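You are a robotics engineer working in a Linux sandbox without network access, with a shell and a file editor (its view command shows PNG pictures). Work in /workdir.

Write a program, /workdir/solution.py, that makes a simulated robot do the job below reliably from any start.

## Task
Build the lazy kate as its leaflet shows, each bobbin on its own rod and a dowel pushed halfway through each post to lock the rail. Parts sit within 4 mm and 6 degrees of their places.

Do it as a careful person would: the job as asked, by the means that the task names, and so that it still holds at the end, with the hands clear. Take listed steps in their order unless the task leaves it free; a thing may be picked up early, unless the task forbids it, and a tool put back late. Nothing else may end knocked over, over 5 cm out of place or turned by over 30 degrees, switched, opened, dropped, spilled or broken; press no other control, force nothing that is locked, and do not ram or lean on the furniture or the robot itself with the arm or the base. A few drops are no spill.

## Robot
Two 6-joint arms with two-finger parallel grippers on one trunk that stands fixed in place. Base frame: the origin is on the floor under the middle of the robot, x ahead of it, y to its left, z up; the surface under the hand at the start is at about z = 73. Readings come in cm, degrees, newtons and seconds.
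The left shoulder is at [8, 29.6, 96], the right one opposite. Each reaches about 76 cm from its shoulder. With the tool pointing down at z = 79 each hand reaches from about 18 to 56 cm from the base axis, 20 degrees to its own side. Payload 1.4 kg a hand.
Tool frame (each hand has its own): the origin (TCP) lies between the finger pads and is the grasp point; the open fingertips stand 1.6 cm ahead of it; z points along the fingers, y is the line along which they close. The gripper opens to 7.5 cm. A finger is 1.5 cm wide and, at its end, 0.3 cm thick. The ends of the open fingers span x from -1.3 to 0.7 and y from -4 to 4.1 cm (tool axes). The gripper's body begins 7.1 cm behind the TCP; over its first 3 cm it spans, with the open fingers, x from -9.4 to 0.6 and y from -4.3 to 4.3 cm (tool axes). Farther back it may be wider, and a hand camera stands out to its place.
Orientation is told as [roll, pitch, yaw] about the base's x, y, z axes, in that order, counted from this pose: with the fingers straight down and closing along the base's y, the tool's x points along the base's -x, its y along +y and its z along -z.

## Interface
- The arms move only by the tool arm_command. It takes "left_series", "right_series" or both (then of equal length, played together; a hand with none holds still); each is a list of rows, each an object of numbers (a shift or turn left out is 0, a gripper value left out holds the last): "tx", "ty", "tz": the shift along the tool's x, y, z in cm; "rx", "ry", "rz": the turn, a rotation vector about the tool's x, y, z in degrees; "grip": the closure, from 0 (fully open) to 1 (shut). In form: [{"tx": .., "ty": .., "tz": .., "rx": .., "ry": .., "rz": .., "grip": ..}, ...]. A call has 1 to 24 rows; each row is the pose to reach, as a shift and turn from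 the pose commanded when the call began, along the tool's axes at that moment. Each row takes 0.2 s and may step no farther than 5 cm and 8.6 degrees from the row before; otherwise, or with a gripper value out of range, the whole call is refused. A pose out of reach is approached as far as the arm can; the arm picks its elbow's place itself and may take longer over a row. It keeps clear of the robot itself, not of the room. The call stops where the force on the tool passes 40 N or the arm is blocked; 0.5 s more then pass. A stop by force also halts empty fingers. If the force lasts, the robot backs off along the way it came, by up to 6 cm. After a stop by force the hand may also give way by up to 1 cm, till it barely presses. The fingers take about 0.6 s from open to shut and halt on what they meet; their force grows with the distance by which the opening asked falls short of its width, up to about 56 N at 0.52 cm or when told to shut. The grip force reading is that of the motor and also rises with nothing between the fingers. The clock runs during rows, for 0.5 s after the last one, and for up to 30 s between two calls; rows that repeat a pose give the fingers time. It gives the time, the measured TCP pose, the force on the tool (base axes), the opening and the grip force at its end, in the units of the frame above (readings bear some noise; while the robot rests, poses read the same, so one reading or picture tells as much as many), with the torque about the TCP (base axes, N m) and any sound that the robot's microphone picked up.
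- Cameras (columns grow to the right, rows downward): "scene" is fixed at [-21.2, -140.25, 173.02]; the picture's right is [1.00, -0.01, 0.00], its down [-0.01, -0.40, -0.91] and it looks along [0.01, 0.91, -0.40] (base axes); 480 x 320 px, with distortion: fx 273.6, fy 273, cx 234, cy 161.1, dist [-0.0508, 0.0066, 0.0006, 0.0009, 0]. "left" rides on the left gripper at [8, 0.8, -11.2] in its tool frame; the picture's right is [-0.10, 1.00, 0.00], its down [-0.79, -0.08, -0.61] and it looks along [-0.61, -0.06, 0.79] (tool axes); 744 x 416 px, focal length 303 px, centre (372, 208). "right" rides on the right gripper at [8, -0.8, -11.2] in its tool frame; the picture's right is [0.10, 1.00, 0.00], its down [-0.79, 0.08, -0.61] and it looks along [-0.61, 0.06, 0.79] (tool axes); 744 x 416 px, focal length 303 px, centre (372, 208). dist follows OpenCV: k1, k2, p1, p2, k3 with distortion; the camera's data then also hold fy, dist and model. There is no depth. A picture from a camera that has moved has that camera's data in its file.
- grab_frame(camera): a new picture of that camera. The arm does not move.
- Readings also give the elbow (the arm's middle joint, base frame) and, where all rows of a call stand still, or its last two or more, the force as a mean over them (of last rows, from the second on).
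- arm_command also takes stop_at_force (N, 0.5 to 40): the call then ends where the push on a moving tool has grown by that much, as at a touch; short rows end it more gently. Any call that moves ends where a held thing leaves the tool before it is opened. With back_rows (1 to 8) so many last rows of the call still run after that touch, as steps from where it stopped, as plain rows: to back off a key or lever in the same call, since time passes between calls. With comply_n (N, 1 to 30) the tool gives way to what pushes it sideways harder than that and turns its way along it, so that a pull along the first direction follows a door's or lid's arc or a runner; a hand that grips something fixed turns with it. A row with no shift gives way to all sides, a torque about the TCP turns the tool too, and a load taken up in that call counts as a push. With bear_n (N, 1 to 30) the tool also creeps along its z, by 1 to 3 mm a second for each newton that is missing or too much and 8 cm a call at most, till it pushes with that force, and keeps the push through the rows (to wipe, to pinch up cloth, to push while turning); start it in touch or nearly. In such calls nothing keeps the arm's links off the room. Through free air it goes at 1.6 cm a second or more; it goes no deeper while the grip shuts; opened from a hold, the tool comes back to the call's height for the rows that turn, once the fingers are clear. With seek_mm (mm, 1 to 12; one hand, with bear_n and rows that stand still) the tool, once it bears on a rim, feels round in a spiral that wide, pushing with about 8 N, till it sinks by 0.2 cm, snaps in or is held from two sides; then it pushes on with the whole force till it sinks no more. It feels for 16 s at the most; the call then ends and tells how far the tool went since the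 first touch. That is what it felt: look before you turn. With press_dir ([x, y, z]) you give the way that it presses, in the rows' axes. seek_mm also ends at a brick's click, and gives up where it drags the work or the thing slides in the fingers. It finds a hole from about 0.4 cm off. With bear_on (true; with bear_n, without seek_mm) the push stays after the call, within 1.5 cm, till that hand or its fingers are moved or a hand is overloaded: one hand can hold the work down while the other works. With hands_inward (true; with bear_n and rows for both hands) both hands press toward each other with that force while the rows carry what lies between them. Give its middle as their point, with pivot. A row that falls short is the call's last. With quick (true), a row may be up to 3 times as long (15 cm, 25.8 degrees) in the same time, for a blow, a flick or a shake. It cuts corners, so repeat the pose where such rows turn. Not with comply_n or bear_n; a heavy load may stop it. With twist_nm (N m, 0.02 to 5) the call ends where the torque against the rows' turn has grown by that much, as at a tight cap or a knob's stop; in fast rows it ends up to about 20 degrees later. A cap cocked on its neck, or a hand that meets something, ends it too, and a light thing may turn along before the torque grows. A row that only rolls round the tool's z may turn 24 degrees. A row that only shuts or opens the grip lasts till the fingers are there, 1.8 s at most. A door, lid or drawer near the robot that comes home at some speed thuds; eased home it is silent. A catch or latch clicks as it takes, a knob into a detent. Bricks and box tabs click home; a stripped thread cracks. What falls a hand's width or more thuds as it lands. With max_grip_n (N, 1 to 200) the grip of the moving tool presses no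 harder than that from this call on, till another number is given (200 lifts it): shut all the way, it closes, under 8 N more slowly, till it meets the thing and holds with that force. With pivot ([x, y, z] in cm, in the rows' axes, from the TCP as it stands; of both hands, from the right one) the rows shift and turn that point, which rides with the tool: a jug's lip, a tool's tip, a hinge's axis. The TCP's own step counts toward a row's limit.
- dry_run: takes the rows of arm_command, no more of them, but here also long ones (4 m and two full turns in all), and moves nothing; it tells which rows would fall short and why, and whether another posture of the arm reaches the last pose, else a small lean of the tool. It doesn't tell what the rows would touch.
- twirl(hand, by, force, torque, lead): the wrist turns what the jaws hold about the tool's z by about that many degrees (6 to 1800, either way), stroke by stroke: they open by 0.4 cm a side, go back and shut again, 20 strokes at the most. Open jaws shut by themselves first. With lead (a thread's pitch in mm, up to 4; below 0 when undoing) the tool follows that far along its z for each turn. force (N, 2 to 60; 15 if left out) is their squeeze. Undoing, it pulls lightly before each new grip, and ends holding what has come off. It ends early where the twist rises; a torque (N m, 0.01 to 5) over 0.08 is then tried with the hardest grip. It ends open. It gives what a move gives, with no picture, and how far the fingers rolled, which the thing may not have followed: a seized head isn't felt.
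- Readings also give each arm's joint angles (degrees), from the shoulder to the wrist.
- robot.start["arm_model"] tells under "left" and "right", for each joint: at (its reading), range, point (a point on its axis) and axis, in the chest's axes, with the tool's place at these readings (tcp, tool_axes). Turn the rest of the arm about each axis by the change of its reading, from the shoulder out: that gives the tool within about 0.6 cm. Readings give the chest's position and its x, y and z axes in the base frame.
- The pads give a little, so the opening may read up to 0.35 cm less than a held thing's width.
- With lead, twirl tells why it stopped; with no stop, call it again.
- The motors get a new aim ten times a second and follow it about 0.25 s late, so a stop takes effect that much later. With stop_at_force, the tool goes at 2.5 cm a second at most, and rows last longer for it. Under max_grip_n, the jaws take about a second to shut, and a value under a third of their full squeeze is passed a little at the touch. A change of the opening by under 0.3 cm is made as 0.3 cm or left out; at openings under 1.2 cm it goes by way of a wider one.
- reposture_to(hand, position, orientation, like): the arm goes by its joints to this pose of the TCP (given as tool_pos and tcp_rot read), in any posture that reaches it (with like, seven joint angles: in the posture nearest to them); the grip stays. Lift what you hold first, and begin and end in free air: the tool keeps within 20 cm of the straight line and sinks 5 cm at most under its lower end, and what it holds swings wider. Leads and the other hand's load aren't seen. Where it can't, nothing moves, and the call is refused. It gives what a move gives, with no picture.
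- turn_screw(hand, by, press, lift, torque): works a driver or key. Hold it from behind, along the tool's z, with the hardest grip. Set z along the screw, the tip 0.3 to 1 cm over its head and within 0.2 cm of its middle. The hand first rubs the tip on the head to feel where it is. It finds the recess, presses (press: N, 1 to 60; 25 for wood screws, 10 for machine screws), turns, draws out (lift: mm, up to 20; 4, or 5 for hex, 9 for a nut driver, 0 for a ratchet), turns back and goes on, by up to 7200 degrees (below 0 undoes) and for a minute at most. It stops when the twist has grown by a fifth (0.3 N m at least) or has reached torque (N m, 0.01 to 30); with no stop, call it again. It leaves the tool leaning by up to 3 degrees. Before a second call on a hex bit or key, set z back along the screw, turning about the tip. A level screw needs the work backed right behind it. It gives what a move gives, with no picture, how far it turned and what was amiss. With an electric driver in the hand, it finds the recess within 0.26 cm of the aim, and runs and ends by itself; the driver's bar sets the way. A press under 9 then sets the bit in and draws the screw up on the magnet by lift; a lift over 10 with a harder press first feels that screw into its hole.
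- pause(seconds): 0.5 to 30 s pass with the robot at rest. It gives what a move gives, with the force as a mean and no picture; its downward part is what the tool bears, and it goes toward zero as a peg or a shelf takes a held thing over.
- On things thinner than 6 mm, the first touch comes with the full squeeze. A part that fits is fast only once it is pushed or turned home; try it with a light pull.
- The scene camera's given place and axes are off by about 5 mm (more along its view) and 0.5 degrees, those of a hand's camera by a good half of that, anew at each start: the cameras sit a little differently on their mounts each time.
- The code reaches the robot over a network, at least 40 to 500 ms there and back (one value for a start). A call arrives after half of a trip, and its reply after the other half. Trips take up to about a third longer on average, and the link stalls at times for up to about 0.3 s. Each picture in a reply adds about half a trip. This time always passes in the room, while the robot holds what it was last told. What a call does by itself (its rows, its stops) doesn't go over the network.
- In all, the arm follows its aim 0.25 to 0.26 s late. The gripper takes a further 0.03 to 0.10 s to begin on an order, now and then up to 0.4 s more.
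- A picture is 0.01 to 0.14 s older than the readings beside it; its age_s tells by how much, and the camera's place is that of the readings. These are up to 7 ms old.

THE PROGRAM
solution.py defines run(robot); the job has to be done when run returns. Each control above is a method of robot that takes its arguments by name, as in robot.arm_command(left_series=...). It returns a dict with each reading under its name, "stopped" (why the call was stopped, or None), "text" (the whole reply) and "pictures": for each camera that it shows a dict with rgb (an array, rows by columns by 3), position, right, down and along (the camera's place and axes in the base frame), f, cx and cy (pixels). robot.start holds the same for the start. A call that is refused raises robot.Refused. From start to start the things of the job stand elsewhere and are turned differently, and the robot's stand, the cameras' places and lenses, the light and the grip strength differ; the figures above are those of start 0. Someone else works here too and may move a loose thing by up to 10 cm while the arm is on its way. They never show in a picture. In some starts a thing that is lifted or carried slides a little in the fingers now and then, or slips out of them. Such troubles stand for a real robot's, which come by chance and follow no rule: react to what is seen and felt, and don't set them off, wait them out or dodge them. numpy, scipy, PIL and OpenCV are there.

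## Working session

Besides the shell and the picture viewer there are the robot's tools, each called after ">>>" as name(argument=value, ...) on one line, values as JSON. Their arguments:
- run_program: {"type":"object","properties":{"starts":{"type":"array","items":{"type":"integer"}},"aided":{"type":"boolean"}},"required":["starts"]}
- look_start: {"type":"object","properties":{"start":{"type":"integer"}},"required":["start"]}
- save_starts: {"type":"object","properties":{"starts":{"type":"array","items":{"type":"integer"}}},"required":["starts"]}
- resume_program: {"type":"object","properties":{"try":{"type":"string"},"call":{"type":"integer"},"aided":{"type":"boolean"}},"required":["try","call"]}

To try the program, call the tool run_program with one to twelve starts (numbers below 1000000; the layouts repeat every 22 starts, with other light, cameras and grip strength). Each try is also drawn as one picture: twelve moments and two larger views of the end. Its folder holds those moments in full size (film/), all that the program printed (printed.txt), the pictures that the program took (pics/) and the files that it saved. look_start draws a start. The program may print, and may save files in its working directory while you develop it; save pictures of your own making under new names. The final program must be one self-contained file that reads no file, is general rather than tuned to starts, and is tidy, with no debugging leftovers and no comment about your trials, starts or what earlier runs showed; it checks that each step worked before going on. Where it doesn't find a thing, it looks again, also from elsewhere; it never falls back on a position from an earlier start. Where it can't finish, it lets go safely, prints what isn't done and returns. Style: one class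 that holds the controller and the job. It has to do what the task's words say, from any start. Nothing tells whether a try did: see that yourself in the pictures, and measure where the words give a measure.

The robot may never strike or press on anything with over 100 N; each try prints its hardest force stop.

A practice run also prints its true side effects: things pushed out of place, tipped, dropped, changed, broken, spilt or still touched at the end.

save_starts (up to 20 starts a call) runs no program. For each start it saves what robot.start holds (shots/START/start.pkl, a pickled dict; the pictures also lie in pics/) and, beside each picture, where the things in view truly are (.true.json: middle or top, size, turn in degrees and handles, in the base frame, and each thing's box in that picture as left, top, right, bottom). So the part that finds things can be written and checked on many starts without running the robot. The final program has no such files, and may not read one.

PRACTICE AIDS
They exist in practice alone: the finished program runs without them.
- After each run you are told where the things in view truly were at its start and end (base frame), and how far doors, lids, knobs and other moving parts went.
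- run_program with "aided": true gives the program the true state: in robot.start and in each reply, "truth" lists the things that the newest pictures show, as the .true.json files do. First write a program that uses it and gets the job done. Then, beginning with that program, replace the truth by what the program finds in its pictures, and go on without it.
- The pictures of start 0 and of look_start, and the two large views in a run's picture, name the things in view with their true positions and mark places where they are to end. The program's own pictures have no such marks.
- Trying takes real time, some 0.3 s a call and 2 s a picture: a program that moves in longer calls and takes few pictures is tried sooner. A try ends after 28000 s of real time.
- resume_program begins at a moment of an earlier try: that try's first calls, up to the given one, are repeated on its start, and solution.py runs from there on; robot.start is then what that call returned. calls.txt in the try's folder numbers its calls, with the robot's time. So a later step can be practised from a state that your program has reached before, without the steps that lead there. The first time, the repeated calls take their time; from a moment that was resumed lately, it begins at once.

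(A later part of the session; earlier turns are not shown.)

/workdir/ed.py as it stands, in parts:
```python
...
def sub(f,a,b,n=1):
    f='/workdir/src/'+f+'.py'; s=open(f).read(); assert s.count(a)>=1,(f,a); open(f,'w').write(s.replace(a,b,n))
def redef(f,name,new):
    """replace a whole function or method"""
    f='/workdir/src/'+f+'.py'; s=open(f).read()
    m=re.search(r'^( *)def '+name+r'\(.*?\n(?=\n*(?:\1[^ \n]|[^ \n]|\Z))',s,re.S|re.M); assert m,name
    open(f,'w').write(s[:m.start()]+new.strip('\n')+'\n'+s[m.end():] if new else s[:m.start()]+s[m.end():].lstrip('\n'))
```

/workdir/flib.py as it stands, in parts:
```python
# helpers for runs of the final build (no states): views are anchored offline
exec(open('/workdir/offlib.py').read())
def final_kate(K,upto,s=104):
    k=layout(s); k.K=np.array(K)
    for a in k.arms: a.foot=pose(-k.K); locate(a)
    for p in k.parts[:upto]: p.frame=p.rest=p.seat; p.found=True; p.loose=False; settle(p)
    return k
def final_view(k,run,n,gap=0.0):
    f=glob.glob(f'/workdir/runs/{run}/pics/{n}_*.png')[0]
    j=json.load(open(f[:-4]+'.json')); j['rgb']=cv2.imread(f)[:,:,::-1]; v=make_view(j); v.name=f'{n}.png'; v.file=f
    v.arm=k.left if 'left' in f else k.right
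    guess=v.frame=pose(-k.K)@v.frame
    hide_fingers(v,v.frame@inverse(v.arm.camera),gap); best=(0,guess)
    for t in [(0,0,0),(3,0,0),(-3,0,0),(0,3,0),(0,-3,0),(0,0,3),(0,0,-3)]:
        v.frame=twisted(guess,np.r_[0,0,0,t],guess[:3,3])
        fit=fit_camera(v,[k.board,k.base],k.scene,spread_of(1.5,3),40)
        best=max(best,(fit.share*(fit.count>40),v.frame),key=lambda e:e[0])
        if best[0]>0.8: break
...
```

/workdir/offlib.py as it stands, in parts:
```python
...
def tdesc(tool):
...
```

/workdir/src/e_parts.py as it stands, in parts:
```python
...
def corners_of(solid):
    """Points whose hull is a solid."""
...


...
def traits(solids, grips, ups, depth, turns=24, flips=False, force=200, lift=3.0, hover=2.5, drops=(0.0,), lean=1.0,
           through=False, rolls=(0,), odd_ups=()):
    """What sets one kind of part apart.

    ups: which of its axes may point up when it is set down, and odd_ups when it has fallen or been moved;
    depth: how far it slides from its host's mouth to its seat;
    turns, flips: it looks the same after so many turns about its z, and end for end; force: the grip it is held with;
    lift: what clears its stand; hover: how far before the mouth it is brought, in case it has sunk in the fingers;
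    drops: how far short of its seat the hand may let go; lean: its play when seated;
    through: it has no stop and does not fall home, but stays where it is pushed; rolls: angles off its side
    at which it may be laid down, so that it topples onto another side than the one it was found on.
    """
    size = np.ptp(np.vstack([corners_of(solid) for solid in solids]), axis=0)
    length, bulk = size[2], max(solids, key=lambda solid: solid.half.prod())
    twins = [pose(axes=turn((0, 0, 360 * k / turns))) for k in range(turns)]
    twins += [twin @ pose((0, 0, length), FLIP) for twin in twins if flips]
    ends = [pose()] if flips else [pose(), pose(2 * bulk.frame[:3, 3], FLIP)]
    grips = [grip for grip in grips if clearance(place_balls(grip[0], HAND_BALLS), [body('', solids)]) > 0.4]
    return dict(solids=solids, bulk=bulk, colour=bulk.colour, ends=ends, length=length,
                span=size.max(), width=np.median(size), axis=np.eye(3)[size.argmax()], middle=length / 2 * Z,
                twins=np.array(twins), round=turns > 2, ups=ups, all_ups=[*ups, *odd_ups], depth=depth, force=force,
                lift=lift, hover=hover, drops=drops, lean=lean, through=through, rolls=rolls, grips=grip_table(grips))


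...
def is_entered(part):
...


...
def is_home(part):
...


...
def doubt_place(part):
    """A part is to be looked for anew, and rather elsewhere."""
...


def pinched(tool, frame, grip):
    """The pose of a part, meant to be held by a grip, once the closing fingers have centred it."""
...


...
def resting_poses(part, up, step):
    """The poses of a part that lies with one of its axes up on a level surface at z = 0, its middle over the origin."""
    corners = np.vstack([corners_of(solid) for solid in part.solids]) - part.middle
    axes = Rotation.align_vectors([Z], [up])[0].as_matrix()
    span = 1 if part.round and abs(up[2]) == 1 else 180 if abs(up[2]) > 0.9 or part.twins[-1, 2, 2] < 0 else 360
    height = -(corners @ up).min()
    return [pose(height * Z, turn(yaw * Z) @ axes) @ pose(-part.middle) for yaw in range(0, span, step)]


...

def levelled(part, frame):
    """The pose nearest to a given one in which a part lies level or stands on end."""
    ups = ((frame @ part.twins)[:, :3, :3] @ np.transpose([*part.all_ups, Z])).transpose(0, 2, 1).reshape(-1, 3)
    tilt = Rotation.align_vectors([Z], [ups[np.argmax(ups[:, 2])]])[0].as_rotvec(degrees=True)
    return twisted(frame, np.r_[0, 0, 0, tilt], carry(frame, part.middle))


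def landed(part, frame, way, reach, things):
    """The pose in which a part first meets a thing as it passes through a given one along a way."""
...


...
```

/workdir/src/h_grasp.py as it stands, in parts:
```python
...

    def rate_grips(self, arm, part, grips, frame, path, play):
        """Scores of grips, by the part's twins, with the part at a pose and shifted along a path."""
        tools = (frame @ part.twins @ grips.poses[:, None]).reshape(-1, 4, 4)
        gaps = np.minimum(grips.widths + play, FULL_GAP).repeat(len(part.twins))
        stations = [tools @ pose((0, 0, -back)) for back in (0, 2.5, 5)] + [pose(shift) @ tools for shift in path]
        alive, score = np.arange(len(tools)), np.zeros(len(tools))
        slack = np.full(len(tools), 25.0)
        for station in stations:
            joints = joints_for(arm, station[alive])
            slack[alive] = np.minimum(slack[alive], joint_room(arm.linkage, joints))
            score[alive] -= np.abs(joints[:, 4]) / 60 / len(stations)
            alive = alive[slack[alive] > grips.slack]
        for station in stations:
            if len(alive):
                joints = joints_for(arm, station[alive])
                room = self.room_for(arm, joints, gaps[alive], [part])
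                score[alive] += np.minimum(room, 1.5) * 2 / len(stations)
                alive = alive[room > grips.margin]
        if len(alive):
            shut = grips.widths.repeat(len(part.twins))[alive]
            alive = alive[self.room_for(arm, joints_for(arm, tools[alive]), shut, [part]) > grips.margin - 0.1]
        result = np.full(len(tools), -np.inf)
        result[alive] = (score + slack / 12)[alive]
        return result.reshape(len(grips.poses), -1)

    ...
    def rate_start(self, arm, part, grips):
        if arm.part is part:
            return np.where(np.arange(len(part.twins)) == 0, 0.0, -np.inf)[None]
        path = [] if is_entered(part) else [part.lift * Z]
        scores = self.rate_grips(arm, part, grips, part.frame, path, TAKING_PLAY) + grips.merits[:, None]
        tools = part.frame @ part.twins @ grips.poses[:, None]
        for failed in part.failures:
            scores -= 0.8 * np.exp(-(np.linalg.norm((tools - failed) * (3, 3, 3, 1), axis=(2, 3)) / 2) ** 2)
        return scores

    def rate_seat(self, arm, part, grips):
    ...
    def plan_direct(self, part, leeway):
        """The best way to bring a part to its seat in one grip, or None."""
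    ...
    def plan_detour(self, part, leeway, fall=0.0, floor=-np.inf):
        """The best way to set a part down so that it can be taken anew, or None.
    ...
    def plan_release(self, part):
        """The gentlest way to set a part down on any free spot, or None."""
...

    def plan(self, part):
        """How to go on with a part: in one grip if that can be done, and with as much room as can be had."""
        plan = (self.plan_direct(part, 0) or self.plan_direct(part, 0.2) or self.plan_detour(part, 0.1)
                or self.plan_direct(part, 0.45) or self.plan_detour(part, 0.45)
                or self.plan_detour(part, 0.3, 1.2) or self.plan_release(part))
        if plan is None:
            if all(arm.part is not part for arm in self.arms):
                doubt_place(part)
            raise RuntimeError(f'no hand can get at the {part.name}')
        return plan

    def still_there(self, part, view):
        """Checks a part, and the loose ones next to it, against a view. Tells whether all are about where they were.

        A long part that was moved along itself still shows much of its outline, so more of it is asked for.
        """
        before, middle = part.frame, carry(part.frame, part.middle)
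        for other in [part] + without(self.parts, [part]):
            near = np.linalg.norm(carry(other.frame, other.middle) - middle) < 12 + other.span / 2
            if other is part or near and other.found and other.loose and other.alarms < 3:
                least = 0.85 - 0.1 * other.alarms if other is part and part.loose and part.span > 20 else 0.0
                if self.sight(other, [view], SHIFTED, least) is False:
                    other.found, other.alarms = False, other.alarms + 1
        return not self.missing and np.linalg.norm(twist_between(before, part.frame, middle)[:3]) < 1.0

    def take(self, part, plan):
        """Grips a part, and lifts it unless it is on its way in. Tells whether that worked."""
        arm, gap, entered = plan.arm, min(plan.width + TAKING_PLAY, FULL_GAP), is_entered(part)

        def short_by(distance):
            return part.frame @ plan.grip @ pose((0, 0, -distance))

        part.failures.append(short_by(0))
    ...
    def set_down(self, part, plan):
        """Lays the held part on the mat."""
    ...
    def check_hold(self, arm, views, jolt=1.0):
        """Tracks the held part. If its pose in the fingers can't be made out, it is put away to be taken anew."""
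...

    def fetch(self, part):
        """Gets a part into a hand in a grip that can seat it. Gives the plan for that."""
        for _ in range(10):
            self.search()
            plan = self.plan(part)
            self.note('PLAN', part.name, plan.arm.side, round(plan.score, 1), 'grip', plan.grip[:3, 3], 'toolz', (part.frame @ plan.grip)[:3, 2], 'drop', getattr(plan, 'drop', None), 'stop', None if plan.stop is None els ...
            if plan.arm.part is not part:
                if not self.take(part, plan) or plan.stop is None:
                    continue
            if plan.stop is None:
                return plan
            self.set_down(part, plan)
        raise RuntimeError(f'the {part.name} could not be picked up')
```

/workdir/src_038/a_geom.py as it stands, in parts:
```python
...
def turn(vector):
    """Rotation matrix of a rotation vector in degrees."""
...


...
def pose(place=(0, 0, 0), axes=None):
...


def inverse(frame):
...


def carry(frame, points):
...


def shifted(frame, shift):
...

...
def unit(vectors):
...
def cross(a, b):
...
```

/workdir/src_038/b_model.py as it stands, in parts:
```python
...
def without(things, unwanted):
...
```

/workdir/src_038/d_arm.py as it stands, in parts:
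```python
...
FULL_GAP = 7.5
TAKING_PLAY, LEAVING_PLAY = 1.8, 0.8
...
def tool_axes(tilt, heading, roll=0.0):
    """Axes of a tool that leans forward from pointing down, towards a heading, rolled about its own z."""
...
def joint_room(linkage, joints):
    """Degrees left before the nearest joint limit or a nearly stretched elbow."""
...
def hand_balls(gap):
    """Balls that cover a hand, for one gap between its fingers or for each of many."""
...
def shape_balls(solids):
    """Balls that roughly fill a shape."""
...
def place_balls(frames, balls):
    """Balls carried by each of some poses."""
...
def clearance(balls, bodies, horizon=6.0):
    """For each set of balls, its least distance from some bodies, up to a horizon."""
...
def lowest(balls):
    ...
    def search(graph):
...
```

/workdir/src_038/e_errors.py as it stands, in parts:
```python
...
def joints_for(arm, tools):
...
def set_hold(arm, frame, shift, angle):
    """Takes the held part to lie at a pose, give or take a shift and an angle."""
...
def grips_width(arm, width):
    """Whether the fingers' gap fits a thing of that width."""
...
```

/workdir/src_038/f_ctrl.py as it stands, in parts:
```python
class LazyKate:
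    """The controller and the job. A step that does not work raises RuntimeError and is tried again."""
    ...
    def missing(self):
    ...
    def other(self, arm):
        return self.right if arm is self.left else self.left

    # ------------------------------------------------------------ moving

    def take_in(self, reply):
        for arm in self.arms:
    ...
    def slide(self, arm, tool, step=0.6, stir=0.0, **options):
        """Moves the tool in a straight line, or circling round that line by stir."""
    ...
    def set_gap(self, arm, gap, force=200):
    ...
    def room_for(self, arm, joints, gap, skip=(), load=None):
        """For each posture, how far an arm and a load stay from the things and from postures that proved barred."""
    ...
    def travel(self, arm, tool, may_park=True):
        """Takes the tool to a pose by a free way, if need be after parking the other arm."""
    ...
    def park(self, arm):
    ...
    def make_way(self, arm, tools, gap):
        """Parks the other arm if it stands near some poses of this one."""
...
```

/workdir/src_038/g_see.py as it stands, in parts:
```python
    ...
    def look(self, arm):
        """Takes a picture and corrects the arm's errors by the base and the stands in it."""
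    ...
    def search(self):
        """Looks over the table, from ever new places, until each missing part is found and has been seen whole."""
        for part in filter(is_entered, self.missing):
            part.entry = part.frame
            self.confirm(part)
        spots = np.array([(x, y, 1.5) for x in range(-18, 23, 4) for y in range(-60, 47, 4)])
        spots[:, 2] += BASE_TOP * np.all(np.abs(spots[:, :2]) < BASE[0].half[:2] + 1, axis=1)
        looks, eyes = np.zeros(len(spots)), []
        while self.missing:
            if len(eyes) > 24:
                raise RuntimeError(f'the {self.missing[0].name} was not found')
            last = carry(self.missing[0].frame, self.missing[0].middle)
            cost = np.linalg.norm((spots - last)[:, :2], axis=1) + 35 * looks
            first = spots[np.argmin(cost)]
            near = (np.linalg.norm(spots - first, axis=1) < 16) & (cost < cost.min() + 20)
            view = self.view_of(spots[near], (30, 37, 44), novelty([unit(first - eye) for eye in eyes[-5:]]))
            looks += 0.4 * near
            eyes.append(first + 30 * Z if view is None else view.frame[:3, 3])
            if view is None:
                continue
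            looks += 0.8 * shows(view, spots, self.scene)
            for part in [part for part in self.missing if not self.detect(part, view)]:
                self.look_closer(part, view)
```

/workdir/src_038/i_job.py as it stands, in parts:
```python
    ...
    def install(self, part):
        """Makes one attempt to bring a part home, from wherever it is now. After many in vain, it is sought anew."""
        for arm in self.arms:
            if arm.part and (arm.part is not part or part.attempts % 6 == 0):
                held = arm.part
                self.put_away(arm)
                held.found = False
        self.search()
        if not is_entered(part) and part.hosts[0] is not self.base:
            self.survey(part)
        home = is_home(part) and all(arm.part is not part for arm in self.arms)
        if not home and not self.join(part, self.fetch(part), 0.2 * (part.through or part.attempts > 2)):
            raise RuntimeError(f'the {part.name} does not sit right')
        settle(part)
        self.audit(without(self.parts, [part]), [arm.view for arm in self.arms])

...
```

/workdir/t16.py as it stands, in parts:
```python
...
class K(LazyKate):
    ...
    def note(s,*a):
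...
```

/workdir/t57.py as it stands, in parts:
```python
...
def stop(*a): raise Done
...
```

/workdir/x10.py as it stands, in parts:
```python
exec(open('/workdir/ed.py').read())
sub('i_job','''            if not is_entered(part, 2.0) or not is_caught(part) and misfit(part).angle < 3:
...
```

View /workdir/v/m.png

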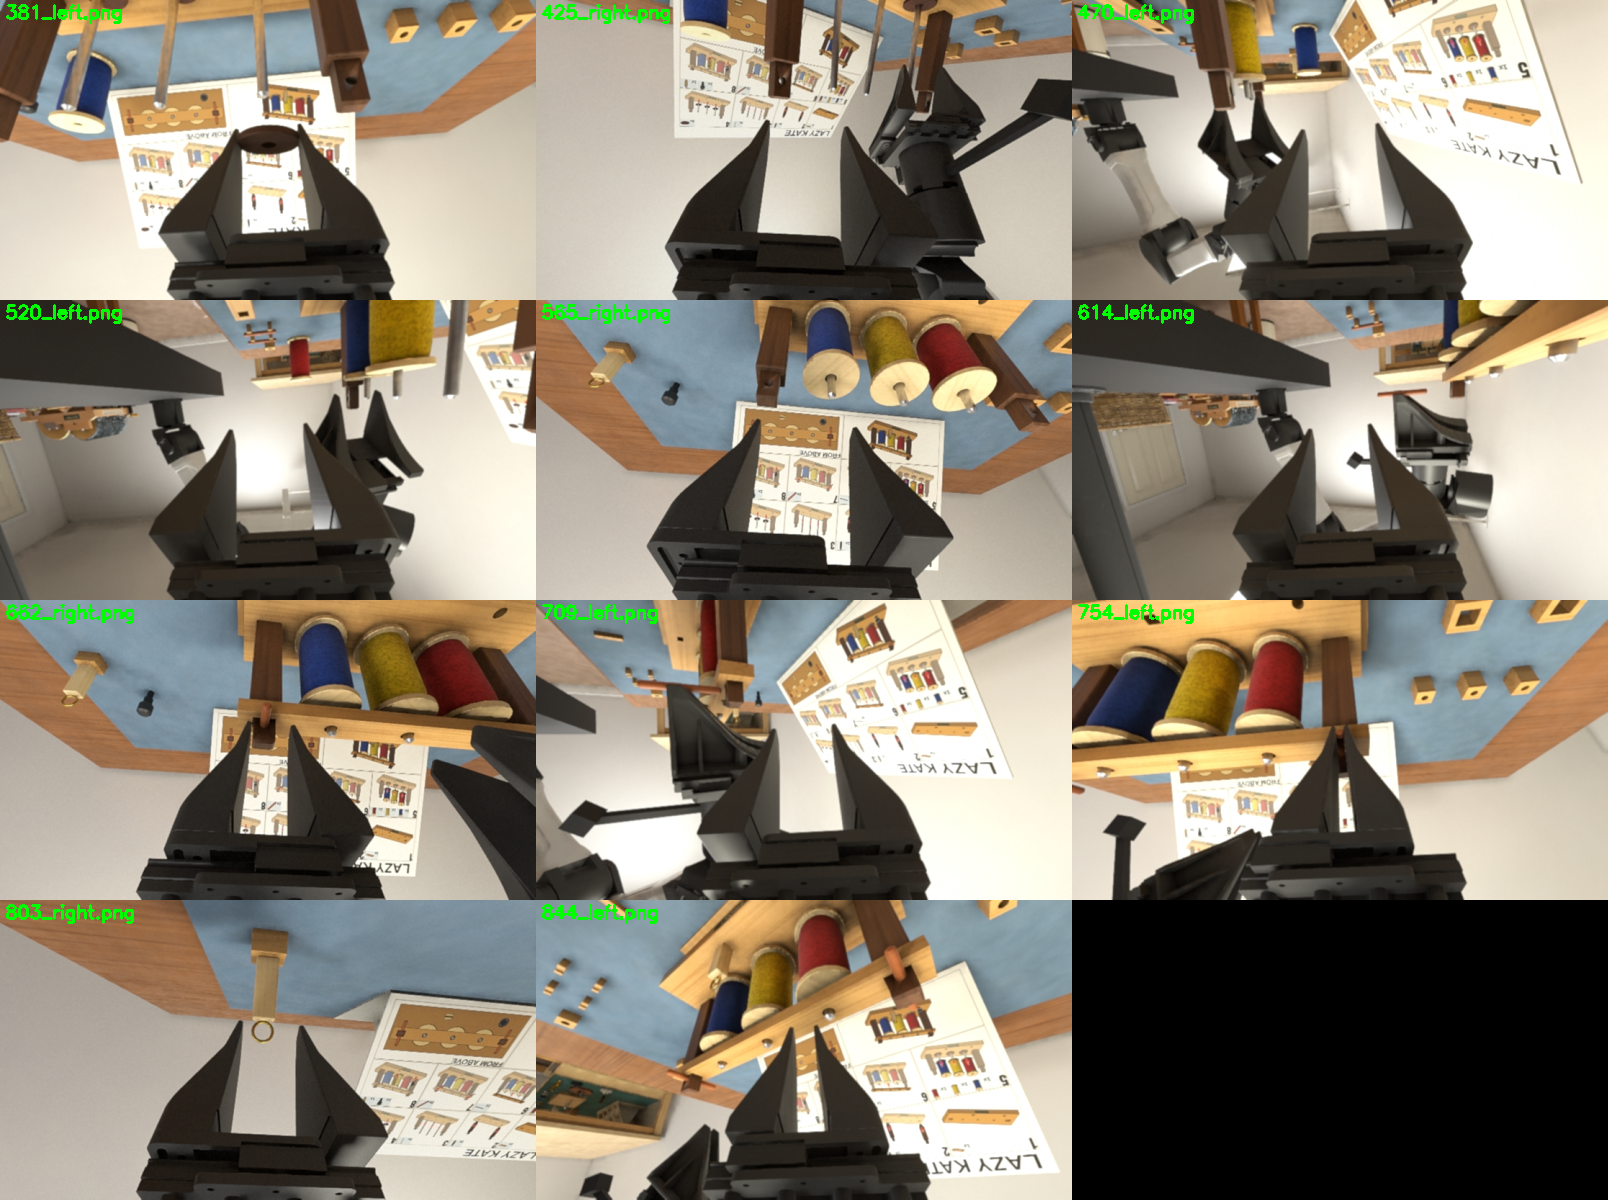

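```bash
cd /workdir && cat inj.py; cat mk.py; for r in runs/037_start*; do echo "== $r"; grep -h "TROUBLE\|GIVE\|INJ" $r/notes.txt | grep -v "does not sit right" | sed 's/^\[[0-9]*\] //' | uniq -c | cut -c1-130 | head -14; done
```

```text
# practice only: lets parts fall on their way, to exercise the recovery
DROP={}; SKIP=()
_travel=LazyKate.travel; _install=LazyKate.install; _join=LazyKate.join
def _join2(self,part,plan,stir):
    self.carrying=True
    try: return _join(self,part,plan,stir)
    finally: self.carrying=False
def _travel2(self,arm,tool,may_park=True):
    p=arm.part
    if p and getattr(self,'carrying',0) and not hasattr(p,'dropped'):
        p.dropped=True; i=[q is p for q in self.parts].index(True)
        if self.rng.uniform()<DROP.get(i,0):
            route=self.find_route(arm,joints_for(arm,tool))
            if route is not None:
                P=self.paced(arm,route); P=P[:max(2,int(len(P)*self.rng.uniform(.15,.9)))]
                self.play(arm,P,rest=0); self.note('DROP',i,p.name,carry(p.frame,p.middle))
                arm.part=None; self.set_gap(arm,arm.gap+1.2); self.robot.pause(seconds=.5); arm.part=p; self.set_gap(arm,0)
    return _travel(self,arm,tool,may_park)
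def _install2(self,part):
    i=[q is part for q in self.parts].index(True)
    if i in SKIP and not hasattr(part,'skipped'):
        self.search(); part.skipped=True
    elif part.attempts>(7 if part.through else 6) or any(hasattr(h,'skipped') for h in part.hosts):
        self.note('GIVE UP',i,part.name,self.truth(part)); part.skipped=True
        for a in self.arms:
            if a.part: self.put_away(a)
        if not part.found: part.found=True; part.frame=part.rest=pose((0,0,-40)); part.loose=False
    else: return _install(self,part)
LazyKate.unseated=property(lambda s:[p for p in s.parts if not p.seated and not hasattr(p,'skipped')])
LazyKate.travel=_travel2; LazyKate.install=_install2; LazyKate.join=_join2
LazyKate.recheck_=LazyKate.recheck
LazyKate.recheck=lambda s,p:None if hasattr(p,'skipped') else s.recheck_(p)
def main(robot):
    k=LazyKate(robot); k.rng=np.random.default_rng(int(np.asarray(robot.start['pictures']['scene']['rgb']).sum()))
    for g,p in (((0,1),.4),((2,3,4),1),((5,6,7),1),((8,9,10),1),((11,),.3),((15,),1)): DROP[int(k.rng.choice(g))]=p
    k.build()
import glob,sys
src=''.join(open(f).read() for f in sorted(glob.glob('/workdir/src/[a-y]_*.py')))
out=src+'\n'+open('/workdir/dbg.py').read()+'\n'+''.join(open(f).read() for f in sys.argv[1:])
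compile(out,'s','exec')
open('/workdir/solution.py','w').write(out)
== runs/037_start105
      1 TROUBLE the rod slipped in the left hand
      1 TROUBLE the rod was not found
      2 TROUBLE the rod could not be picked up
      1 TROUBLE the rod was not found
      1 TROUBLE no hand can get at the rod
      1 GIVE UP 4 rod 
      1 TROUBLE the washer slipped in the left hand
      1 GIVE UP 7 washer 
      1 TROUBLE the yellow bobbin slipped in the right hand
      1 GIVE UP 10 red bobbin 
      1 TROUBLE the guide slipped in the right hand
== runs/037_start106
      1 TROUBLE the rod slipped in the left hand
      1 TROUBLE the washer slipped in the left hand
      3 TROUBLE no hand can get at the washer
      2 TROUBLE the washer was not found
      1 GIVE UP 6 washer 
      1 GIVE UP 8 yellow bobbin 
      1 TROUBLE the blue bobbin slipped in the right hand
      1 TROUBLE the red bobbin slipped in the right hand
      1 GIVE UP 10 red bobbin 
      2 TROUBLE the guide slipped in the right hand
== runs/037_start107
      1 TROUBLE the rod slipped in the left hand
      1 TROUBLE the washer slipped in the right hand
      1 TROUBLE the yellow bobbin slipped in the right hand
      1 TROUBLE the rail slipped in the right hand
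      1 TROUBLE no hand can get at the rail
      1 TROUBLE the guide slipped in the right hand
      5 TROUBLE the guide does not go in
      1 GIVE UP 15 guide 
== runs/037_start108
      1 TROUBLE the left arm did not arrive: None
      1 TROUBLE the rod hangs on its way in
      1 TROUBLE the rod could not be picked up
      1 TROUBLE the washer slipped in the left hand
      1 TROUBLE the blue bobbin slipped in the left hand
      1 TROUBLE the guide slipped in the right hand
== runs/037_start110
      1 TROUBLE the rod slipped in the left hand
      5 TROUBLE no hand can get at the rod
      1 GIVE UP 3 rod 
      1 TROUBLE the washer slipped in the left hand
      1 TROUBLE the washer was not found
      1 GIVE UP 6 washer 
      1 GIVE UP 8 yellow bobbin 
      1 TROUBLE the blue bobbin slipped in the left hand
      1 TROUBLE the guide slipped in the right hand
      5 TROUBLE the guide does not go in
      1 GIVE UP 15 guide 
== runs/037_start111
      1 TROUBLE the rod slipped in the left hand
      1 TROUBLE the washer slipped in the left hand
      1 TROUBLE the blue bobbin slipped in the right hand
      1 TROUBLE the guide slipped in the right hand
== runs/037_start112
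      1 TROUBLE the post slipped in the left hand
      1 TROUBLE the rod slipped in the left hand
      1 TROUBLE the washer slipped in the left hand
      1 TROUBLE the blue bobbin slipped in the right hand
      5 TROUBLE no hand can get at the blue bobbin
      1 GIVE UP 9 blue bobbin 
      1 TROUBLE the rail slipped in the right hand
      1 TROUBLE the guide slipped in the right hand
== runs/037_start114
      1 TROUBLE the rod slipped in the left hand
      1 TROUBLE the washer slipped in the left hand
      1 TROUBLE the yellow bobbin slipped in the right hand
      1 TROUBLE the guide slipped in the right hand
== runs/037_start115
      1 TROUBLE the post slipped in the left hand
      1 TROUBLE the rod slipped in the left hand
      1 TROUBLE the washer slipped in the left hand
      1 TROUBLE the blue bobbin slipped in the right hand
      5 TROUBLE no hand can get at the blue bobbin
      1 GIVE UP 9 blue bobbin 
      1 TROUBLE the guide slipped in the right hand
== runs/037_start116
      1 TROUBLE the post slipped in the left hand
      1 TROUBLE the rod slipped in the left hand
      1 TROUBLE the washer slipped in the left hand
      5 TROUBLE the washer was not found
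      1 GIVE UP 6 washer 
      1 TROUBLE the yellow bobbin slipped in the right hand
      1 GIVE UP 8 yellow bobbin 
      6 TROUBLE the rail hangs on its way in
      1 GIVE UP 11 rail 
      1 TROUBLE the guide slipped in the right hand
```

```bash
cd /workdir && for s in 105 106 110 112 115; do echo "== $s"; grep -n "DROP\|no hand\|GIVE\|STEP\| pin .* True\|could not be" runs/037_start$s/notes.txt | grep -B3 -A1 "no hand" | cut -c1-200 | head -14; done; cat ov.py; ls runs/037_start110
```

```text
== 105
1171:[425] TROUBLE the rod could not be picked up
1315:[460] pin rod True 30 31 [(0.56, 54), (0.52, 77)] [29.93 20.68  0.38] [ 1. -0. -0.]
1438:[484] pin rod True 33 33 [(0.63, 52), (0.49, 81)] [29.83 20.77  0.43] [-1. -0. -0.]
1644:[529] TROUBLE no hand can get at the rod
1646:[529] GIVE UP 4 rod 
== 106
646:[255] STEP washer ck_255.pkl t=517.6 cpu=72
674:[269] DROP 6 washer [ 1.1  10.77 21.09]
700:[279] pin washer True 45 44 [(0.86, 29), (0.83, 53)] [2.18 9.28 2.63] [0. 0. 1.]
710:[283] TROUBLE no hand can get at the washer
725:[287] pin washer True 54 55 [(0.95, 39), (0.8, 55)] [2.1  9.26 2.73] [0. 0. 1.]
735:[291] TROUBLE no hand can get at the washer
798:[309] pin washer True 58 56 [(0.86, 42), (0.82, 51)] [2.2  9.28 2.63] [ 0. -0.  1.]
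803:[311] TROUBLE no hand can get at the washer
1118:[391] GIVE UP 6 washer 
== 110
366:[130] DROP 3 rod [ 5.15 12.48 24.33]
413:[143] pin rod True 18 16 [(0.84, 32), (0.0, 0)] [28.82 61.96 -0.53] [-1.  0. -0.]
679:[188] pin rod True 0 2 [(0.55, 47), (0.0, 41)] [ 8.09 -1.27  0.08] [ 0.01 -1.   -0.  ]
713:[192] TROUBLE no hand can get at the rod
763:[202] pin rod True 30 28 [(0.59, 46), (0.49, 80)] [29.73 20.76  0.43] [ 1. -0. -0.]
--
1110:[262] pin rod True 16 14 [(0.84, 57), (0.0, 56)] [12.17 22.3   0.38] [-0.39 -0.92  0.  ]
1138:[266] pin rod True 29 30 [(0.56, 52), (0.48, 84)] [ 7.2  62.09 -0.66] [-1. -0. -0.]
1163:[270] pin rod True 14 13 [(0.89, 44), (0.83, 46)] [13.85 62.46 -0.51] [-1.    0.01 -0.  ]
1164:[270] TROUBLE no hand can get at the rod
1759:[382] pin rod True 0 0 [(0.0, 0), (0.0, 0)] [15.62 -2.61 -1.71] [ 0.72 -0.69  0.  ]
--
2017:[434] pin rod True 12 11 [(0.88, 51), (0.0, 67)] [10.88  7.28  0.37] [ 0.49 -0.87  0.  ]
2078:[444] pin rod True 0 5 [(0.81, 37), (0.06, 51)] [11.23 15.98  2.74] [-0.76 -0.65 -0.  ]
== 112
1101:[449] STEP blue bobbin ck_449.pkl t=897.8 cpu=135
1126:[461] DROP 9 blue bobbin [ 4.03 -8.03 23.34]
1140:[469] pin blue bobbin True 149 156 [(0.95, 119), (0.93, 130)] [12.9  -9.04  2.66] [-0.99 -0.17  0.  ]
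1145:[471] TROUBLE no hand can get at the blue bobbin
1157:[475] pin blue bobbin True 127 127 [(0.77, 105), (0.95, 132)] [12.89 -9.04  2.69] [-0.99 -0.17 -0.  ]
1167:[479] TROUBLE no hand can get at the blue bobbin
1180:[482] pin blue bobbin True 112 124 [(0.75, 105), (0.88, 130)] [12.89 -9.06  2.68] [-0.98 -0.19  0.01]
1190:[486] TROUBLE no hand can get at the blue bobbin
1202:[490] pin blue bobbin True 123 121 [(0.78, 104), (0.93, 138)] [12.89 -9.04  2.68] [-0.99 -0.17  0.  ]
1213:[495] TROUBLE no hand can get at the blue bobbin
1225:[499] pin blue bobbin True 114 126 [(0.79, 106), (0.91, 128)] [12.89 -9.06  2.67] [-0.98 -0.18  0.01]
1235:[503] TROUBLE no hand can get at the blue bobbin
1237:[503] GIVE UP 9 blue bobbin 
== 115
1273:[494] STEP blue bobbin ck_494.pkl t=981.9 cpu=159
1296:[506] DROP 9 blue bobbin [ 4.89 -9.94 26.75]
1310:[514] pin blue bobbin True 141 138 [(0.84, 105), (0.97, 124)] [ 11.94 -12.84   2.69] [ 0.93 -0.36  0.  ]
1315:[516] TROUBLE no hand can get at the blue bobbin
1328:[521] pin blue bobbin True 122 127 [(0.99, 81), (0.89, 123)] [ 11.95 -12.82   2.68] [ 0.93 -0.36 -0.  ]
1333:[523] TROUBLE no hand can get at the blue bobbin
1346:[527] pin blue bobbin True 91 102 [(0.93, 61), (0.77, 132)] [ 11.98 -12.81   2.68] [ 0.93 -0.36 -0.  ]
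1351:[529] TROUBLE no hand can get at the blue bobbin
1360:[531] pin blue bobbin True 92 99 [(0.93, 61), (0.8, 132)] [ 11.97 -12.81   2.68] [ 0.93 -0.36 -0.  ]
1365:[533] TROUBLE no hand can get at the blue bobbin
1373:[535] pin blue bobbin True 90 100 [(0.85, 59), (0.81, 132)] [ 11.96 -12.8    2.67] [ 0.93 -0.36 -0.  ]
1378:[537] TROUBLE no hand can get at the blue bobbin
1380:[537] GIVE UP 9 blue bobbin 
# ov.py RUN n[:x0,y0,x1,y1] ... -> v/m.png: pictures with the estimate drawn (state just after that picture's own anchor; parts from the next state)
exec(open('/workdir/offlib.py').read())
run=sys.argv[1]; d,S,P=run_views(run); k=load_ck(d); ims=[]
for spec in sys.argv[2:]:
    n=int(spec.split(':')[0]); v,s=get_view(S,P,n); set_state(k,s); im=cv2.imread(v.file); sc=1; x0=y0=0
    if ':' in spec:
        x0,y0,x1,y1=map(int,spec.split(':')[1].split(',')); sc=744/(x1-x0); im=cv2.resize(im[y0:y1,x0:x1],None,fx=sc,fy=sc,interpolation=cv2.INTER_CUBIC); im=cv2.copyMakeBorder(im[:416,:744],0,max(0,416-im.shape[0]),0,max(0,744-im.shape[1]),0)
    for b in [k.board,k.base]+[p for p in k.parts if p.found]:
        for so in b.solids:
            c=carry(b.frame,corners_of(so)); px,dep=project(v,c)
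            if (dep<1).any(): continue
            h=cv2.convexHull((((px-(x0,y0)+.5)*sc-.5)*8).astype(np.int32)); cv2.polylines(im,[h],True,(0,255,0) if (b is k.board or b is k.base) else (255,0,255),1,cv2.LINE_AA,3)
    cv2.putText(im,f'{n} {s["side"]}',(5,18),0,0.6,(0,255,255),2); ims.append(im)
while len(ims)%2: ims.append(ims[0]*0)
cv2.imwrite('/workdir/v/m.png',np.vstack([np.hstack(ims[i:i+2]) for i in range(0,len(ims),2)]))
calls.txt
ck_1013.pkl
ck_1084.pkl
ck_1114.pkl
ck_120.pkl
ck_1475.pkl
ck_6.pkl
ck_60.pkl
ck_616.pkl
ck_648.pkl
ck_768.pkl
ck_801.pkl
ck_864.pkl
ck_90.pkl
ck_900.pkl
ck_938.pkl
film
film.png
notes.txt
pics
printed.txt
solution.py
states.pkl
```

```bash
cd /workdir && cp -r src src_039 && cp solution.py final_039.py && cat ed.py && sed -n 1,60p src/e_errors.py && grep -n "def cast" -A32 src/c_vision.py
```

```text
import re
def sub(f,a,b,n=1):
    f='/workdir/src/'+f+'.py'; s=open(f).read(); assert s.count(a)>=1,(f,a); open(f,'w').write(s.replace(a,b,n))
def redef(f,name,new):
    """replace a whole function or method"""
    f='/workdir/src/'+f+'.py'; s=open(f).read()
    m=re.search(r'^( *)def '+name+r'\(.*?\n(?=\n*(?:\1[^ \n]|[^ \n]|\Z))',s,re.S|re.M); assert m,name
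    open(f,'w').write(s[:m.start()]+new.strip('\n')+'\n'+s[m.end():] if new else s[:m.start()]+s[m.end():].lstrip('\n'))
# ---------------------------------------------------------------- where an arm truly is

# An arm's errors, six numbers each: its foot's pose, joint offsets, flex, backlash, passing joint errors,
# the tool's pose on the wrist, and the pose of the held part in the fingers.
FOOT, JOINT_TERMS, PASSING, BEND, HOLD = slice(0, 6), slice(6, 30), slice(24, 30), slice(30, 36), slice(36, 42)
ERROR_SPREAD = np.array([[3, 3, 2, 1.2, 1.2, 3], [2.5] * 6, [0.01, 0.15, 0.2, 0.5, 0.5, 0.3], [0.1] * 6,
                         [0.08, 0.08, 0.1, 0.15, 0.15, 0.15], [0.25, 0.25, 0.25, 0.4, 0.4, 0.4], [0.01] * 6]).ravel()
USUAL_TERMS = np.array([[0] * 6, [0, 0.12, 0.15, 0.6, 0.6, 0], [-0.1] * 6, [0] * 6], float)
PICTURE_NOISE = spread_of(0.02, 0.05)


def read_pose(reply, side):
    axes = Rotation.from_euler('xyz', reply[side + '_tcp_rot'], degrees=True).as_matrix()
    return pose(reply[side + '_tool_pos'], axes @ TOOL_DOWN)


def make_arm(start, side):
    linkage = make_linkage(start['arm_model'][side], np.array(start['chest position']))
    read = read_pose(start, side)
    camera = inverse(read) @ make_view(start['pictures'][side]).frame
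    arm = SimpleNamespace(side=side, linkage=linkage, read=read, read_joints=backward(linkage, read),
                          read_camera=camera, camera=camera, gap=start[side + '_finger_gap'], sense=np.zeros(6),
                          foot=np.eye(4), terms=USUAL_TERMS.copy(), bend=np.eye(4), hold=np.eye(4), part=None,
                          grip=np.eye(4), width=0.0, spread=np.diag(ERROR_SPREAD ** 2), barred=[], view=None)
    locate(arm)
    return arm


def error_factors(arm, joints):
    """What each of the joint terms is multiplied by in a posture."""
    return np.array([np.ones(6), sag_torques(*forward(arm.linkage, joints)[1:]), arm.sense, np.ones(6)])


def locate(arm):
    """Works out the true joints and tool pose from the readings, and carries the held part along."""
    arm.joints = arm.read_joints + (arm.terms * error_factors(arm, arm.read_joints)).sum(0)
    arm.tool = tool_at(arm, arm.joints)
    if arm.part:
        arm.part.frame = arm.tool @ arm.hold


def tool_at(arm, joints):
    return arm.foot @ forward(arm.linkage, joints)[0] @ arm.bend


def joints_for(arm, tools):
    return backward(arm.linkage, inverse(arm.foot) @ tools @ inverse(arm.bend))


def reading_for(arm, joints):
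    """The pose that the tool would read in a true posture."""
    guess = joints - arm.joints + arm.read_joints
    return forward(arm.linkage, joints - (arm.terms * error_factors(arm, guess)).sum(0))[0]


def follow(arm, read):
    """Takes in a new reading. The farther the arm went, the less is left of its passing errors."""
    joints = backward(arm.linkage, read)
    step = joints - arm.read_joints
    arm.read, arm.read_joints, arm.sense = read, joints, np.clip(arm.sense + step / 0.2, -1, 1)
53:def cast(bodies, origin, rays):
54-    """For each ray: the distance to the first solid, that solid's tone, and its label."""
55-    reach = np.full(len(rays), 1e3)
56-    tones = np.tile(TONES['room'], (len(rays), 1))
57-    owner = np.full(len(rays), -1)
58-    for index, thing in enumerate(bodies):
59-        for label, solid in enumerate(thing.solids, 100 * index):
60-            if solid.colour == 'hole':
61-                continue
62-            solid, frame = as_seen(solid, thing.frame, origin), thing.frame @ solid.frame
63-            offset = frame[:3, 3] - origin
64-            near = np.flatnonzero(offset @ offset - (rays @ offset) ** 2 < solid.half @ solid.half)
65-            if not len(near):
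66-                continue
67-            start, way = -offset @ frame[:3, :3], rays[near] @ frame[:3, :3] + 1e-9
68-            low, high = (-solid.half - start) / way, (solid.half - start) / way
69-            enter, leave = np.minimum(low, high), np.maximum(low, high)
70-            if solid.kind == 'cylinder':
71-                a, b = (way[:, :2] ** 2).sum(1), way[:, :2] @ start[:2]
72-                square = b * b - a * (start[:2] @ start[:2] - solid.half[0] ** 2)
73-                root = np.sign(square) * np.sqrt(np.abs(square))
74-                enter[:, :2], leave[:, :2] = ((-b - root) / a)[:, None], ((-b + root) / a)[:, None]
75-            enter, leave = enter.max(1), leave.min(1)
76-            hit = (enter < leave) & (enter > 0) & (enter < reach[near])
77-            reach[near[hit]], tones[near[hit]], owner[near[hit]] = enter[hit], TONES[solid.colour], label
78-    return reach, tones, owner
79-
80-
81-def solid_outline(solid, eye, spacing):
82-    """Points on a solid's edges as seen from eye, with tangents, outward ways and kinds, in its own frame.
83-
84-    Kinds: 0 a silhouette, 1 a crease between two faces in view, 2 a hole's mouth.
85-    """
```

```bash
cd /workdir && python - <<'E'
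exec(open('/workdir/ed.py').read())
sub('e_parts',"""    size = np.ptp(np.vstack([corners_of(solid) for solid in solids]), axis=0)
    length, bulk""","""    corners = np.vstack([corners_of(solid) for solid in solids])
    size = np.ptp(corners, axis=0)
    length, bulk""")
sub('e_parts',"return dict(solids=solids, bulk=bulk,","return dict(solids=solids, corners=corners, bulk=bulk,")
sub('e_parts',"""    corners = np.vstack([corners_of(solid) for solid in part.solids]) - part.middle
    axes = Rot""","""    axes = Rot""")
sub('e_parts',"height = -(corners @ up).min()","height = ((part.middle - part.corners) @ up).max()")
sub('e_parts',"def levelled(part, frame):",'''def pushing_poses(part, way):
    """Poses of a shut hand whose tips stand low behind a part that is to be pushed along a way."""
    corners, middle = carry(part.frame, part.corners), carry(part.frame, part.middle)
    spot = middle + way * (((corners - middle) @ way).min() - 1.2)
    tools = np.array([pose(spot, tool_axes(tilt, heading)) @ pose((0, 0, -1.4))
                      for tilt, heading in product(range(-15, 76, 15), range(-105, 106, 15))])
    tools[:, 2, 3] += corners[:, 2].min() + 0.25 * np.ptp(corners[:, 2]) - lowest(place_balls(tools, hand_balls(0)))
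    return tools


def novelty_of(tools, failures):
    """A merit of tool poses: unlike those that did not work."""
    return -sum(0.8 * np.exp(-(np.linalg.norm((tools - failed) * (3, 3, 3, 1), axis=(-2, -1)) / 2) ** 2)
                for failed in failures)


def levelled(part, frame):''')
sub('e_parts','def novelty_of(','def untried(')
redef('h_grasp','rate_grips','''
    def rate_ways(self, arm, stations, gaps, needs, skip):
        """Scores of ways for a hand, each through one pose of every station; -inf where one lacks the room needed."""
        alive, score, slack = np.arange(len(gaps)), np.zeros(len(gaps)), np.full(len(gaps), 25.0)
        for station in stations:
            joints = joints_for(arm, station[alive])
            slack[alive] = np.minimum(slack[alive], joint_room(arm.linkage, joints))
            score[alive] -= np.abs(joints[:, 4]) / 60 / len(stations)
            alive = alive[slack[alive] > needs.slack]
        for station in stations:
            if len(alive):
                room = self.room_for(arm, joints_for(arm, station[alive]), gaps[alive], skip)
                score[alive] += np.minimum(room, 1.5) * 2 / len(stations)
                alive = alive[room > needs.margin]
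        result = np.full(len(gaps), -np.inf)
        result[alive] = (score + slack / 12)[alive]
        return result

    def rate_grips(self, arm, part, grips, frame, path, play):
        """Scores of grips, by the part's twins, with the part at a pose and shifted along a path."""
        tools = (frame @ part.twins @ grips.poses[:, None]).reshape(-1, 4, 4)
        widths = grips.widths.repeat(len(part.twins))
        stations = lead_in(tools) + [pose(shift) @ tools for shift in path]
        scores = self.rate_ways(arm, stations, np.minimum(widths + play, FULL_GAP), grips, [part])
        alive = np.flatnonzero(np.isfinite(scores))
        if len(alive):
            room = self.room_for(arm, joints_for(arm, tools[alive]), widths[alive], [part])
            scores[alive[room <= grips.margin - 0.1]] = -np.inf
        return scores.reshape(len(grips.poses), -1)
''')
sub('e_parts',"def pushing_poses(",'''def lead_in(tools):
    """Tool poses, and the same drawn back along the fingers."""
    return [tools @ pose((0, 0, -back)) for back in (0, 2.5, 5)]


def pushing_poses(''')
sub('h_grasp',"""        tools = part.frame @ part.twins @ grips.poses[:, None]
        for failed in part.failures:
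            scores -= 0.8 * np.exp(-(np.linalg.norm((tools - failed) * (3, 3, 3, 1), axis=(2, 3)) / 2) ** 2)
        return scores
""","""        return scores + untried(part.frame @ part.twins @ grips.poses[:, None], part.failures)
""")
redef('h_grasp','plan','''
    def plan(self, part):
        """How to go on with a part: in one grip if that can be done, and with as much room as can be had. Or None."""
        return (self.plan_direct(part, 0) or self.plan_direct(part, 0.2) or self.plan_detour(part, 0.1)
                or self.plan_direct(part, 0.45) or self.plan_detour(part, 0.45)
                or self.plan_detour(part, 0.3, 1.2) or self.plan_release(part))

    def plan_nudge(self, part):
        """The best way to push a part with shut fingers to where a hand can grip it, or None."""
        balls, things = shape_balls(part.solids), without(self.scene, [part])
        along = unit(part.frame[:3, :3] @ part.axis * (1, 1, 0) + 0.01 * X)
        needs, plans = SimpleNamespace(margin=0.0, slack=3.0), []
        for angle, length in product(range(0, 360, 90 if part.span > 1.3 * part.width else 30), (3, 5, 8, 12, 17)):
            way = turn(angle * Z) @ along
            passing = np.array([shifted(part.frame, way * step + 0.3 * Z) for step in np.linspace(0, length, 20)])
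            room = clearance(place_balls(passing, balls), things)
            rest = landed(part, shifted(passing[-1], -2 * Z), -Z, 2, things)
            x, y, _ = carry(rest, part.middle)
            if room.min() < min(room[0], 0) - 0.1 or x < -16 or abs(y) > 56:
                continue
            gain = max((self.rate_grips(arm, part, part.grips, rest, [3 * Z], TAKING_PLAY).max(1)
                        + part.grips.merits).max() for arm in self.arms)
            tools, shift = pushing_poses(part, way), way * (length + 1)
            pushing = [pose(shift * share) @ tools for share in np.linspace(0, 1, length, endpoint=False)]
            for arm in self.arms if np.isfinite(gain) else []:
                gaps = np.zeros(len(tools))
                scores = (self.rate_ways(arm, lead_in(tools), gaps, needs, []) + untried(tools, part.failures)
                          + self.rate_ways(arm, pushing + lead_in(pose(shift) @ tools), gaps, needs, [part]))
                plans.append(SimpleNamespace(score=scores.max() + gain / 2 - length / 8, arm=arm, shift=shift,
                                             grip=inverse(part.frame) @ tools[np.argmax(scores)], rest=rest))
        return max((plan for plan in plans if np.isfinite(plan.score)), key=lambda plan: plan.score, default=None)
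''')
redef('h_grasp','take','''
    def reach(self, part, plan, gap):
        """Brings a hand up to a part in steps, with a look before each. Tells whether it got there."""
        arm = plan.arm

        def short_by(distance):
            return part.frame @ plan.grip @ pose((0, 0, -distance))

        part.failures.append(short_by(0))
        self.make_way(arm, [short_by(6), short_by(0), shifted(short_by(0), 5 * Z)], gap)
        if gap < arm.gap and self.room_for(arm, arm.joints, gap) < 1:
            self.park(arm)
        self.set_gap(arm, min(gap, arm.gap))
        self.travel(arm, short_by(5.5))
        self.set_gap(arm, gap)
        if not self.still_there(part, self.look(arm)):
            return False
        if self.slide(arm, short_by(2.5), 1.0, stop_at_force=15) or not self.still_there(part, self.look(arm)):
            self.back_off(arm)
            return False
        self.slide(arm, short_by(0), stop_at_force=15)
        miss = carry(inverse(arm.tool), short_by(0)[:3, 3])
        self.note('miss', miss)
        if 0.25 < np.hypot(miss[0], miss[2]) < 1:
            self.slide(arm, short_by(0), stop_at_force=15)
        return True

    def back_off(self, arm):
        self.slide(arm, arm.tool @ pose((0, 0, -4)), 0.8)

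    def take(self, part, plan):
        """Grips a part, and lifts it unless it is on its way in. Tells whether that worked."""
        arm, gap, entered = plan.arm, min(plan.width + TAKING_PLAY, FULL_GAP), is_entered(part)
        if not self.reach(part, plan, gap):
            return False
        self.set_gap(arm, 0, part.force)
        if not grips_width(arm, plan.width):
            self.note('GRIP FAILED', arm.gap, plan.width)
            self.set_gap(arm, gap)
            if part.loose and len(part.failures) > 2:
                doubt_place(part)
            self.back_off(arm)
            return False
        arm.part, arm.grip, arm.width, part.entry = part, plan.grip, plan.width, None
        part.failures.pop()
        set_hold(arm, pinched(arm.tool, part.frame, plan.grip), 0.15, 2.0)
        if not entered:
            self.slide(arm, shifted(arm.tool, part.lift * Z))
        self.check_hold(arm, [self.look(arm)])
        return True

    def nudge(self, part):
        """Pushes a part that no grip fits out into the open, where it has to be found anew."""
        plan = self.plan_nudge(part) if part.loose and not is_entered(part) else None
        if plan is None:
            doubt_place(part)
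            raise RuntimeError(f'no hand can get at the {part.name}')
        arm = plan.arm
        self.note('NUDGE', part.name, arm.side, round(plan.score, 1), 'from', carry(part.frame, part.middle), 'by', plan.shift, 'toolz', (part.frame @ plan.grip)[:3, 2])
        self.make_way(arm, [shifted(part.frame @ plan.grip, plan.shift)], 0.0)
        if self.reach(part, plan, 0.0):
            self.slide(arm, shifted(arm.tool, plan.shift), 0.4, stop_at_force=12)
            doubt_place(part)
            part.frame = part.rest = plan.rest
            self.back_off(arm)
''')
redef('h_grasp','fetch','''
    def fetch(self, part):
        """Gets a part into a hand in a grip that can seat it. Gives the plan for that."""
        for _ in range(10):
            self.search()
            plan, held = self.plan(part), self.is_held(part)
            self.note('PLAN', part.name, *([] if plan is None else [plan.arm.side, round(plan.score, 1), 'grip', plan.grip[:3, 3], 'toolz', (part.frame @ plan.grip)[:3, 2], 'drop', getattr(plan, 'drop', None), 'stop', None if plan.stop is None else plan.stop[:3, 2:].T]))
            if plan is None and held:
                raise RuntimeError(f'the {part.name} can be neither seated nor set down')
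            if plan is None:
                self.nudge(part)
            elif held and plan.stop is None:
                return plan
            elif (held or self.take(part, plan)) and plan.stop is not None:
                self.set_down(part, plan)
        raise RuntimeError(f'the {part.name} could not be picked up')
''')
sub('f_ctrl',"""        return self.right if arm is self.left else self.left
""","""        return self.right if arm is self.left else self.left

    def is_held(self, part):
        return any(arm.part is part for arm in self.arms)
""")
sub('i_job',"home = is_home(part) and all(arm.part is not part for arm in self.arms)","home = is_home(part) and not self.is_held(part)")
sub('g_see',"""            if len(eyes) > 24:
                raise""","""            if len(eyes) > 24:
                self.missing[0].ghosts.clear()
                raise""")
E
cat > t67.py <<'E'
exec(open('/workdir/flib.py').read())
LazyKate.note=lambda s,*a:None
def case(K,upto,j,c,z,x=None):
    k=final_kate(K,upto); p=k.parts[j]
    for q in k.parts[upto:]:
        if q.loose: q.found=False
    z=unit(np.array(z,float)); R=np.eye(3) if z[2]>.9 else np.column_stack([Z,cross(z,Z),z])
    p.frame=p.rest=pose(c,R)@pose(-p.middle); p.found=p.loose=True; p.seated=False; p.attempts=2
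    t0=time.time(); pl=k.plan(p); t1=time.time(); n=k.plan_nudge(p)
    print(p.name,c,'plan',pl and round(pl.score,1),'%.1fs %.1fs'%(t1-t0,time.time()-t1),n and (n.arm.side,round(n.score,1),n.shift,tdesc(p.frame@n.grip),carry(n.rest,p.middle)))
case((46.5,8,73.9),15,15,(-2.97,-17.4,.7),(-.99,.17,0))
case((46.5,3,73.9),9,9,(12.9,-9.04,2.79),(-.99,-.17,0))
case((46.5,3,73.9),9,9,(11.94,-12.84,2.79),(.93,-.36,0))
case((46.5,3,73.9),10,10,(11.9,2,2.79),(.93,-.36,0))
case((46.5,3,73.9),10,10,(9.5,2,2.79),(0,1,0))
case((46.5,3,73.9),6,6,(2.2,9.28,2.65),(0,0,1))
case((46.5,3,73.9),6,6,(1.2,3.5,2.65),(0,0,1))
case((46.5,3,73.9),7,7,(8.6,3.5,.25),(0,0,1))
case((46.5,3,73.9),3,3,(8.09,-1.27,.39),(0,1,0))
case((46.5,3,73.9),3,3,(6.85,-1.27,.39),(0,1,0))
case((46.5,3,73.9),3,3,(-6.85,-1.27,.39),(0,1,0))
case((46.5,3,73.9),12,12,(6.8,-1.27,.35),(0,1,0))
case((46.5,3,73.9),12,12,(8.8,-1.27,.35),(0.6,1,0))
case((46.5,3,73.9),14,14,(7.8,3,1.1),(0,1,0))
case((46.5,3,73.9),15,15,(-2.5,0,3.1),(0,1,0))
case((46.5,3,73.9),15,15,(-7.4,0,.7),(0,1,0))
E
python t67.py
```

```text
guide (-2.97, -17.4, 0.7) plan None 1.3s 1.0s ('left', 5.9, array([-0.68, -3.94,  0.  ]), 'tilt 60 head -15', array([ -3.48, -20.36,   0.67]))
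blue bobbin (12.9, -9.04, 2.79) plan None 3.8s 0.3s None
blue bobbin (11.94, -12.84, 2.79) plan None 3.7s 0.6s ('right', 8.1, array([-1.43, -3.74,  0.  ]), 'tilt 75 head 60', array([ 10.87, -15.64,   3.09]))
red bobbin (11.9, 2, 2.79) plan None 3.9s 0.3s None
red bobbin (9.5, 2, 2.79) plan 2.9 1.0s 0.9s ('right', 5.0, array([ 0.13, 13.  ,  0.  ]), 'tilt 60 head 90', array([ 9.62, 14.  ,  2.79]))
washer (2.2, 9.28, 2.65) plan None 2.9s 0.4s ('left', 8.6, array([6., 0., 0.]), 'tilt 75 head 0', array([7.2 , 9.28, 2.65]))
washer (1.2, 3.5, 2.65) plan None 2.9s 0.9s ('left', 9.6, array([-9.,  0.,  0.]), 'tilt 75 head 0', array([-6.8 ,  3.5 ,  2.65]))
washer (8.6, 3.5, 0.25) plan 3.0 0.4s 0.6s None
rod (8.09, -1.27, 0.39) plan 4.0 0.5s 0.7s None
rod (6.85, -1.27, 0.39) plan None 1.9s 0.8s None
rod (-6.85, -1.27, 0.39) plan None 1.7s 0.7s ('right', 7.1, array([ 0.18, 18.  ,  0.  ]), 'tilt 60 head 0', array([-6.68, 15.73,  0.69]))
dowel (6.8, -1.27, 0.35) plan None 3.9s 0.6s None
dowel (8.8, -1.27, 0.35) plan None 4.0s 0.4s None
peg (7.8, 3, 1.1) plan None 1.5s 0.5s None
guide (-2.5, 0, 3.1) plan None 1.3s 0.6s ('left', 7.4, array([ -0.18, -18.  ,   0.  ]), 'tilt 60 head -30', array([ -2.67, -17.  ,   3.07]))
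guide (-7.4, 0, 0.7) plan None 1.3s 1.0s ('right', 7.4, array([-4.  ,  0.04,  0.  ]), 'tilt 60 head 30', array([-10.4 ,   0.03,   0.67]))
```

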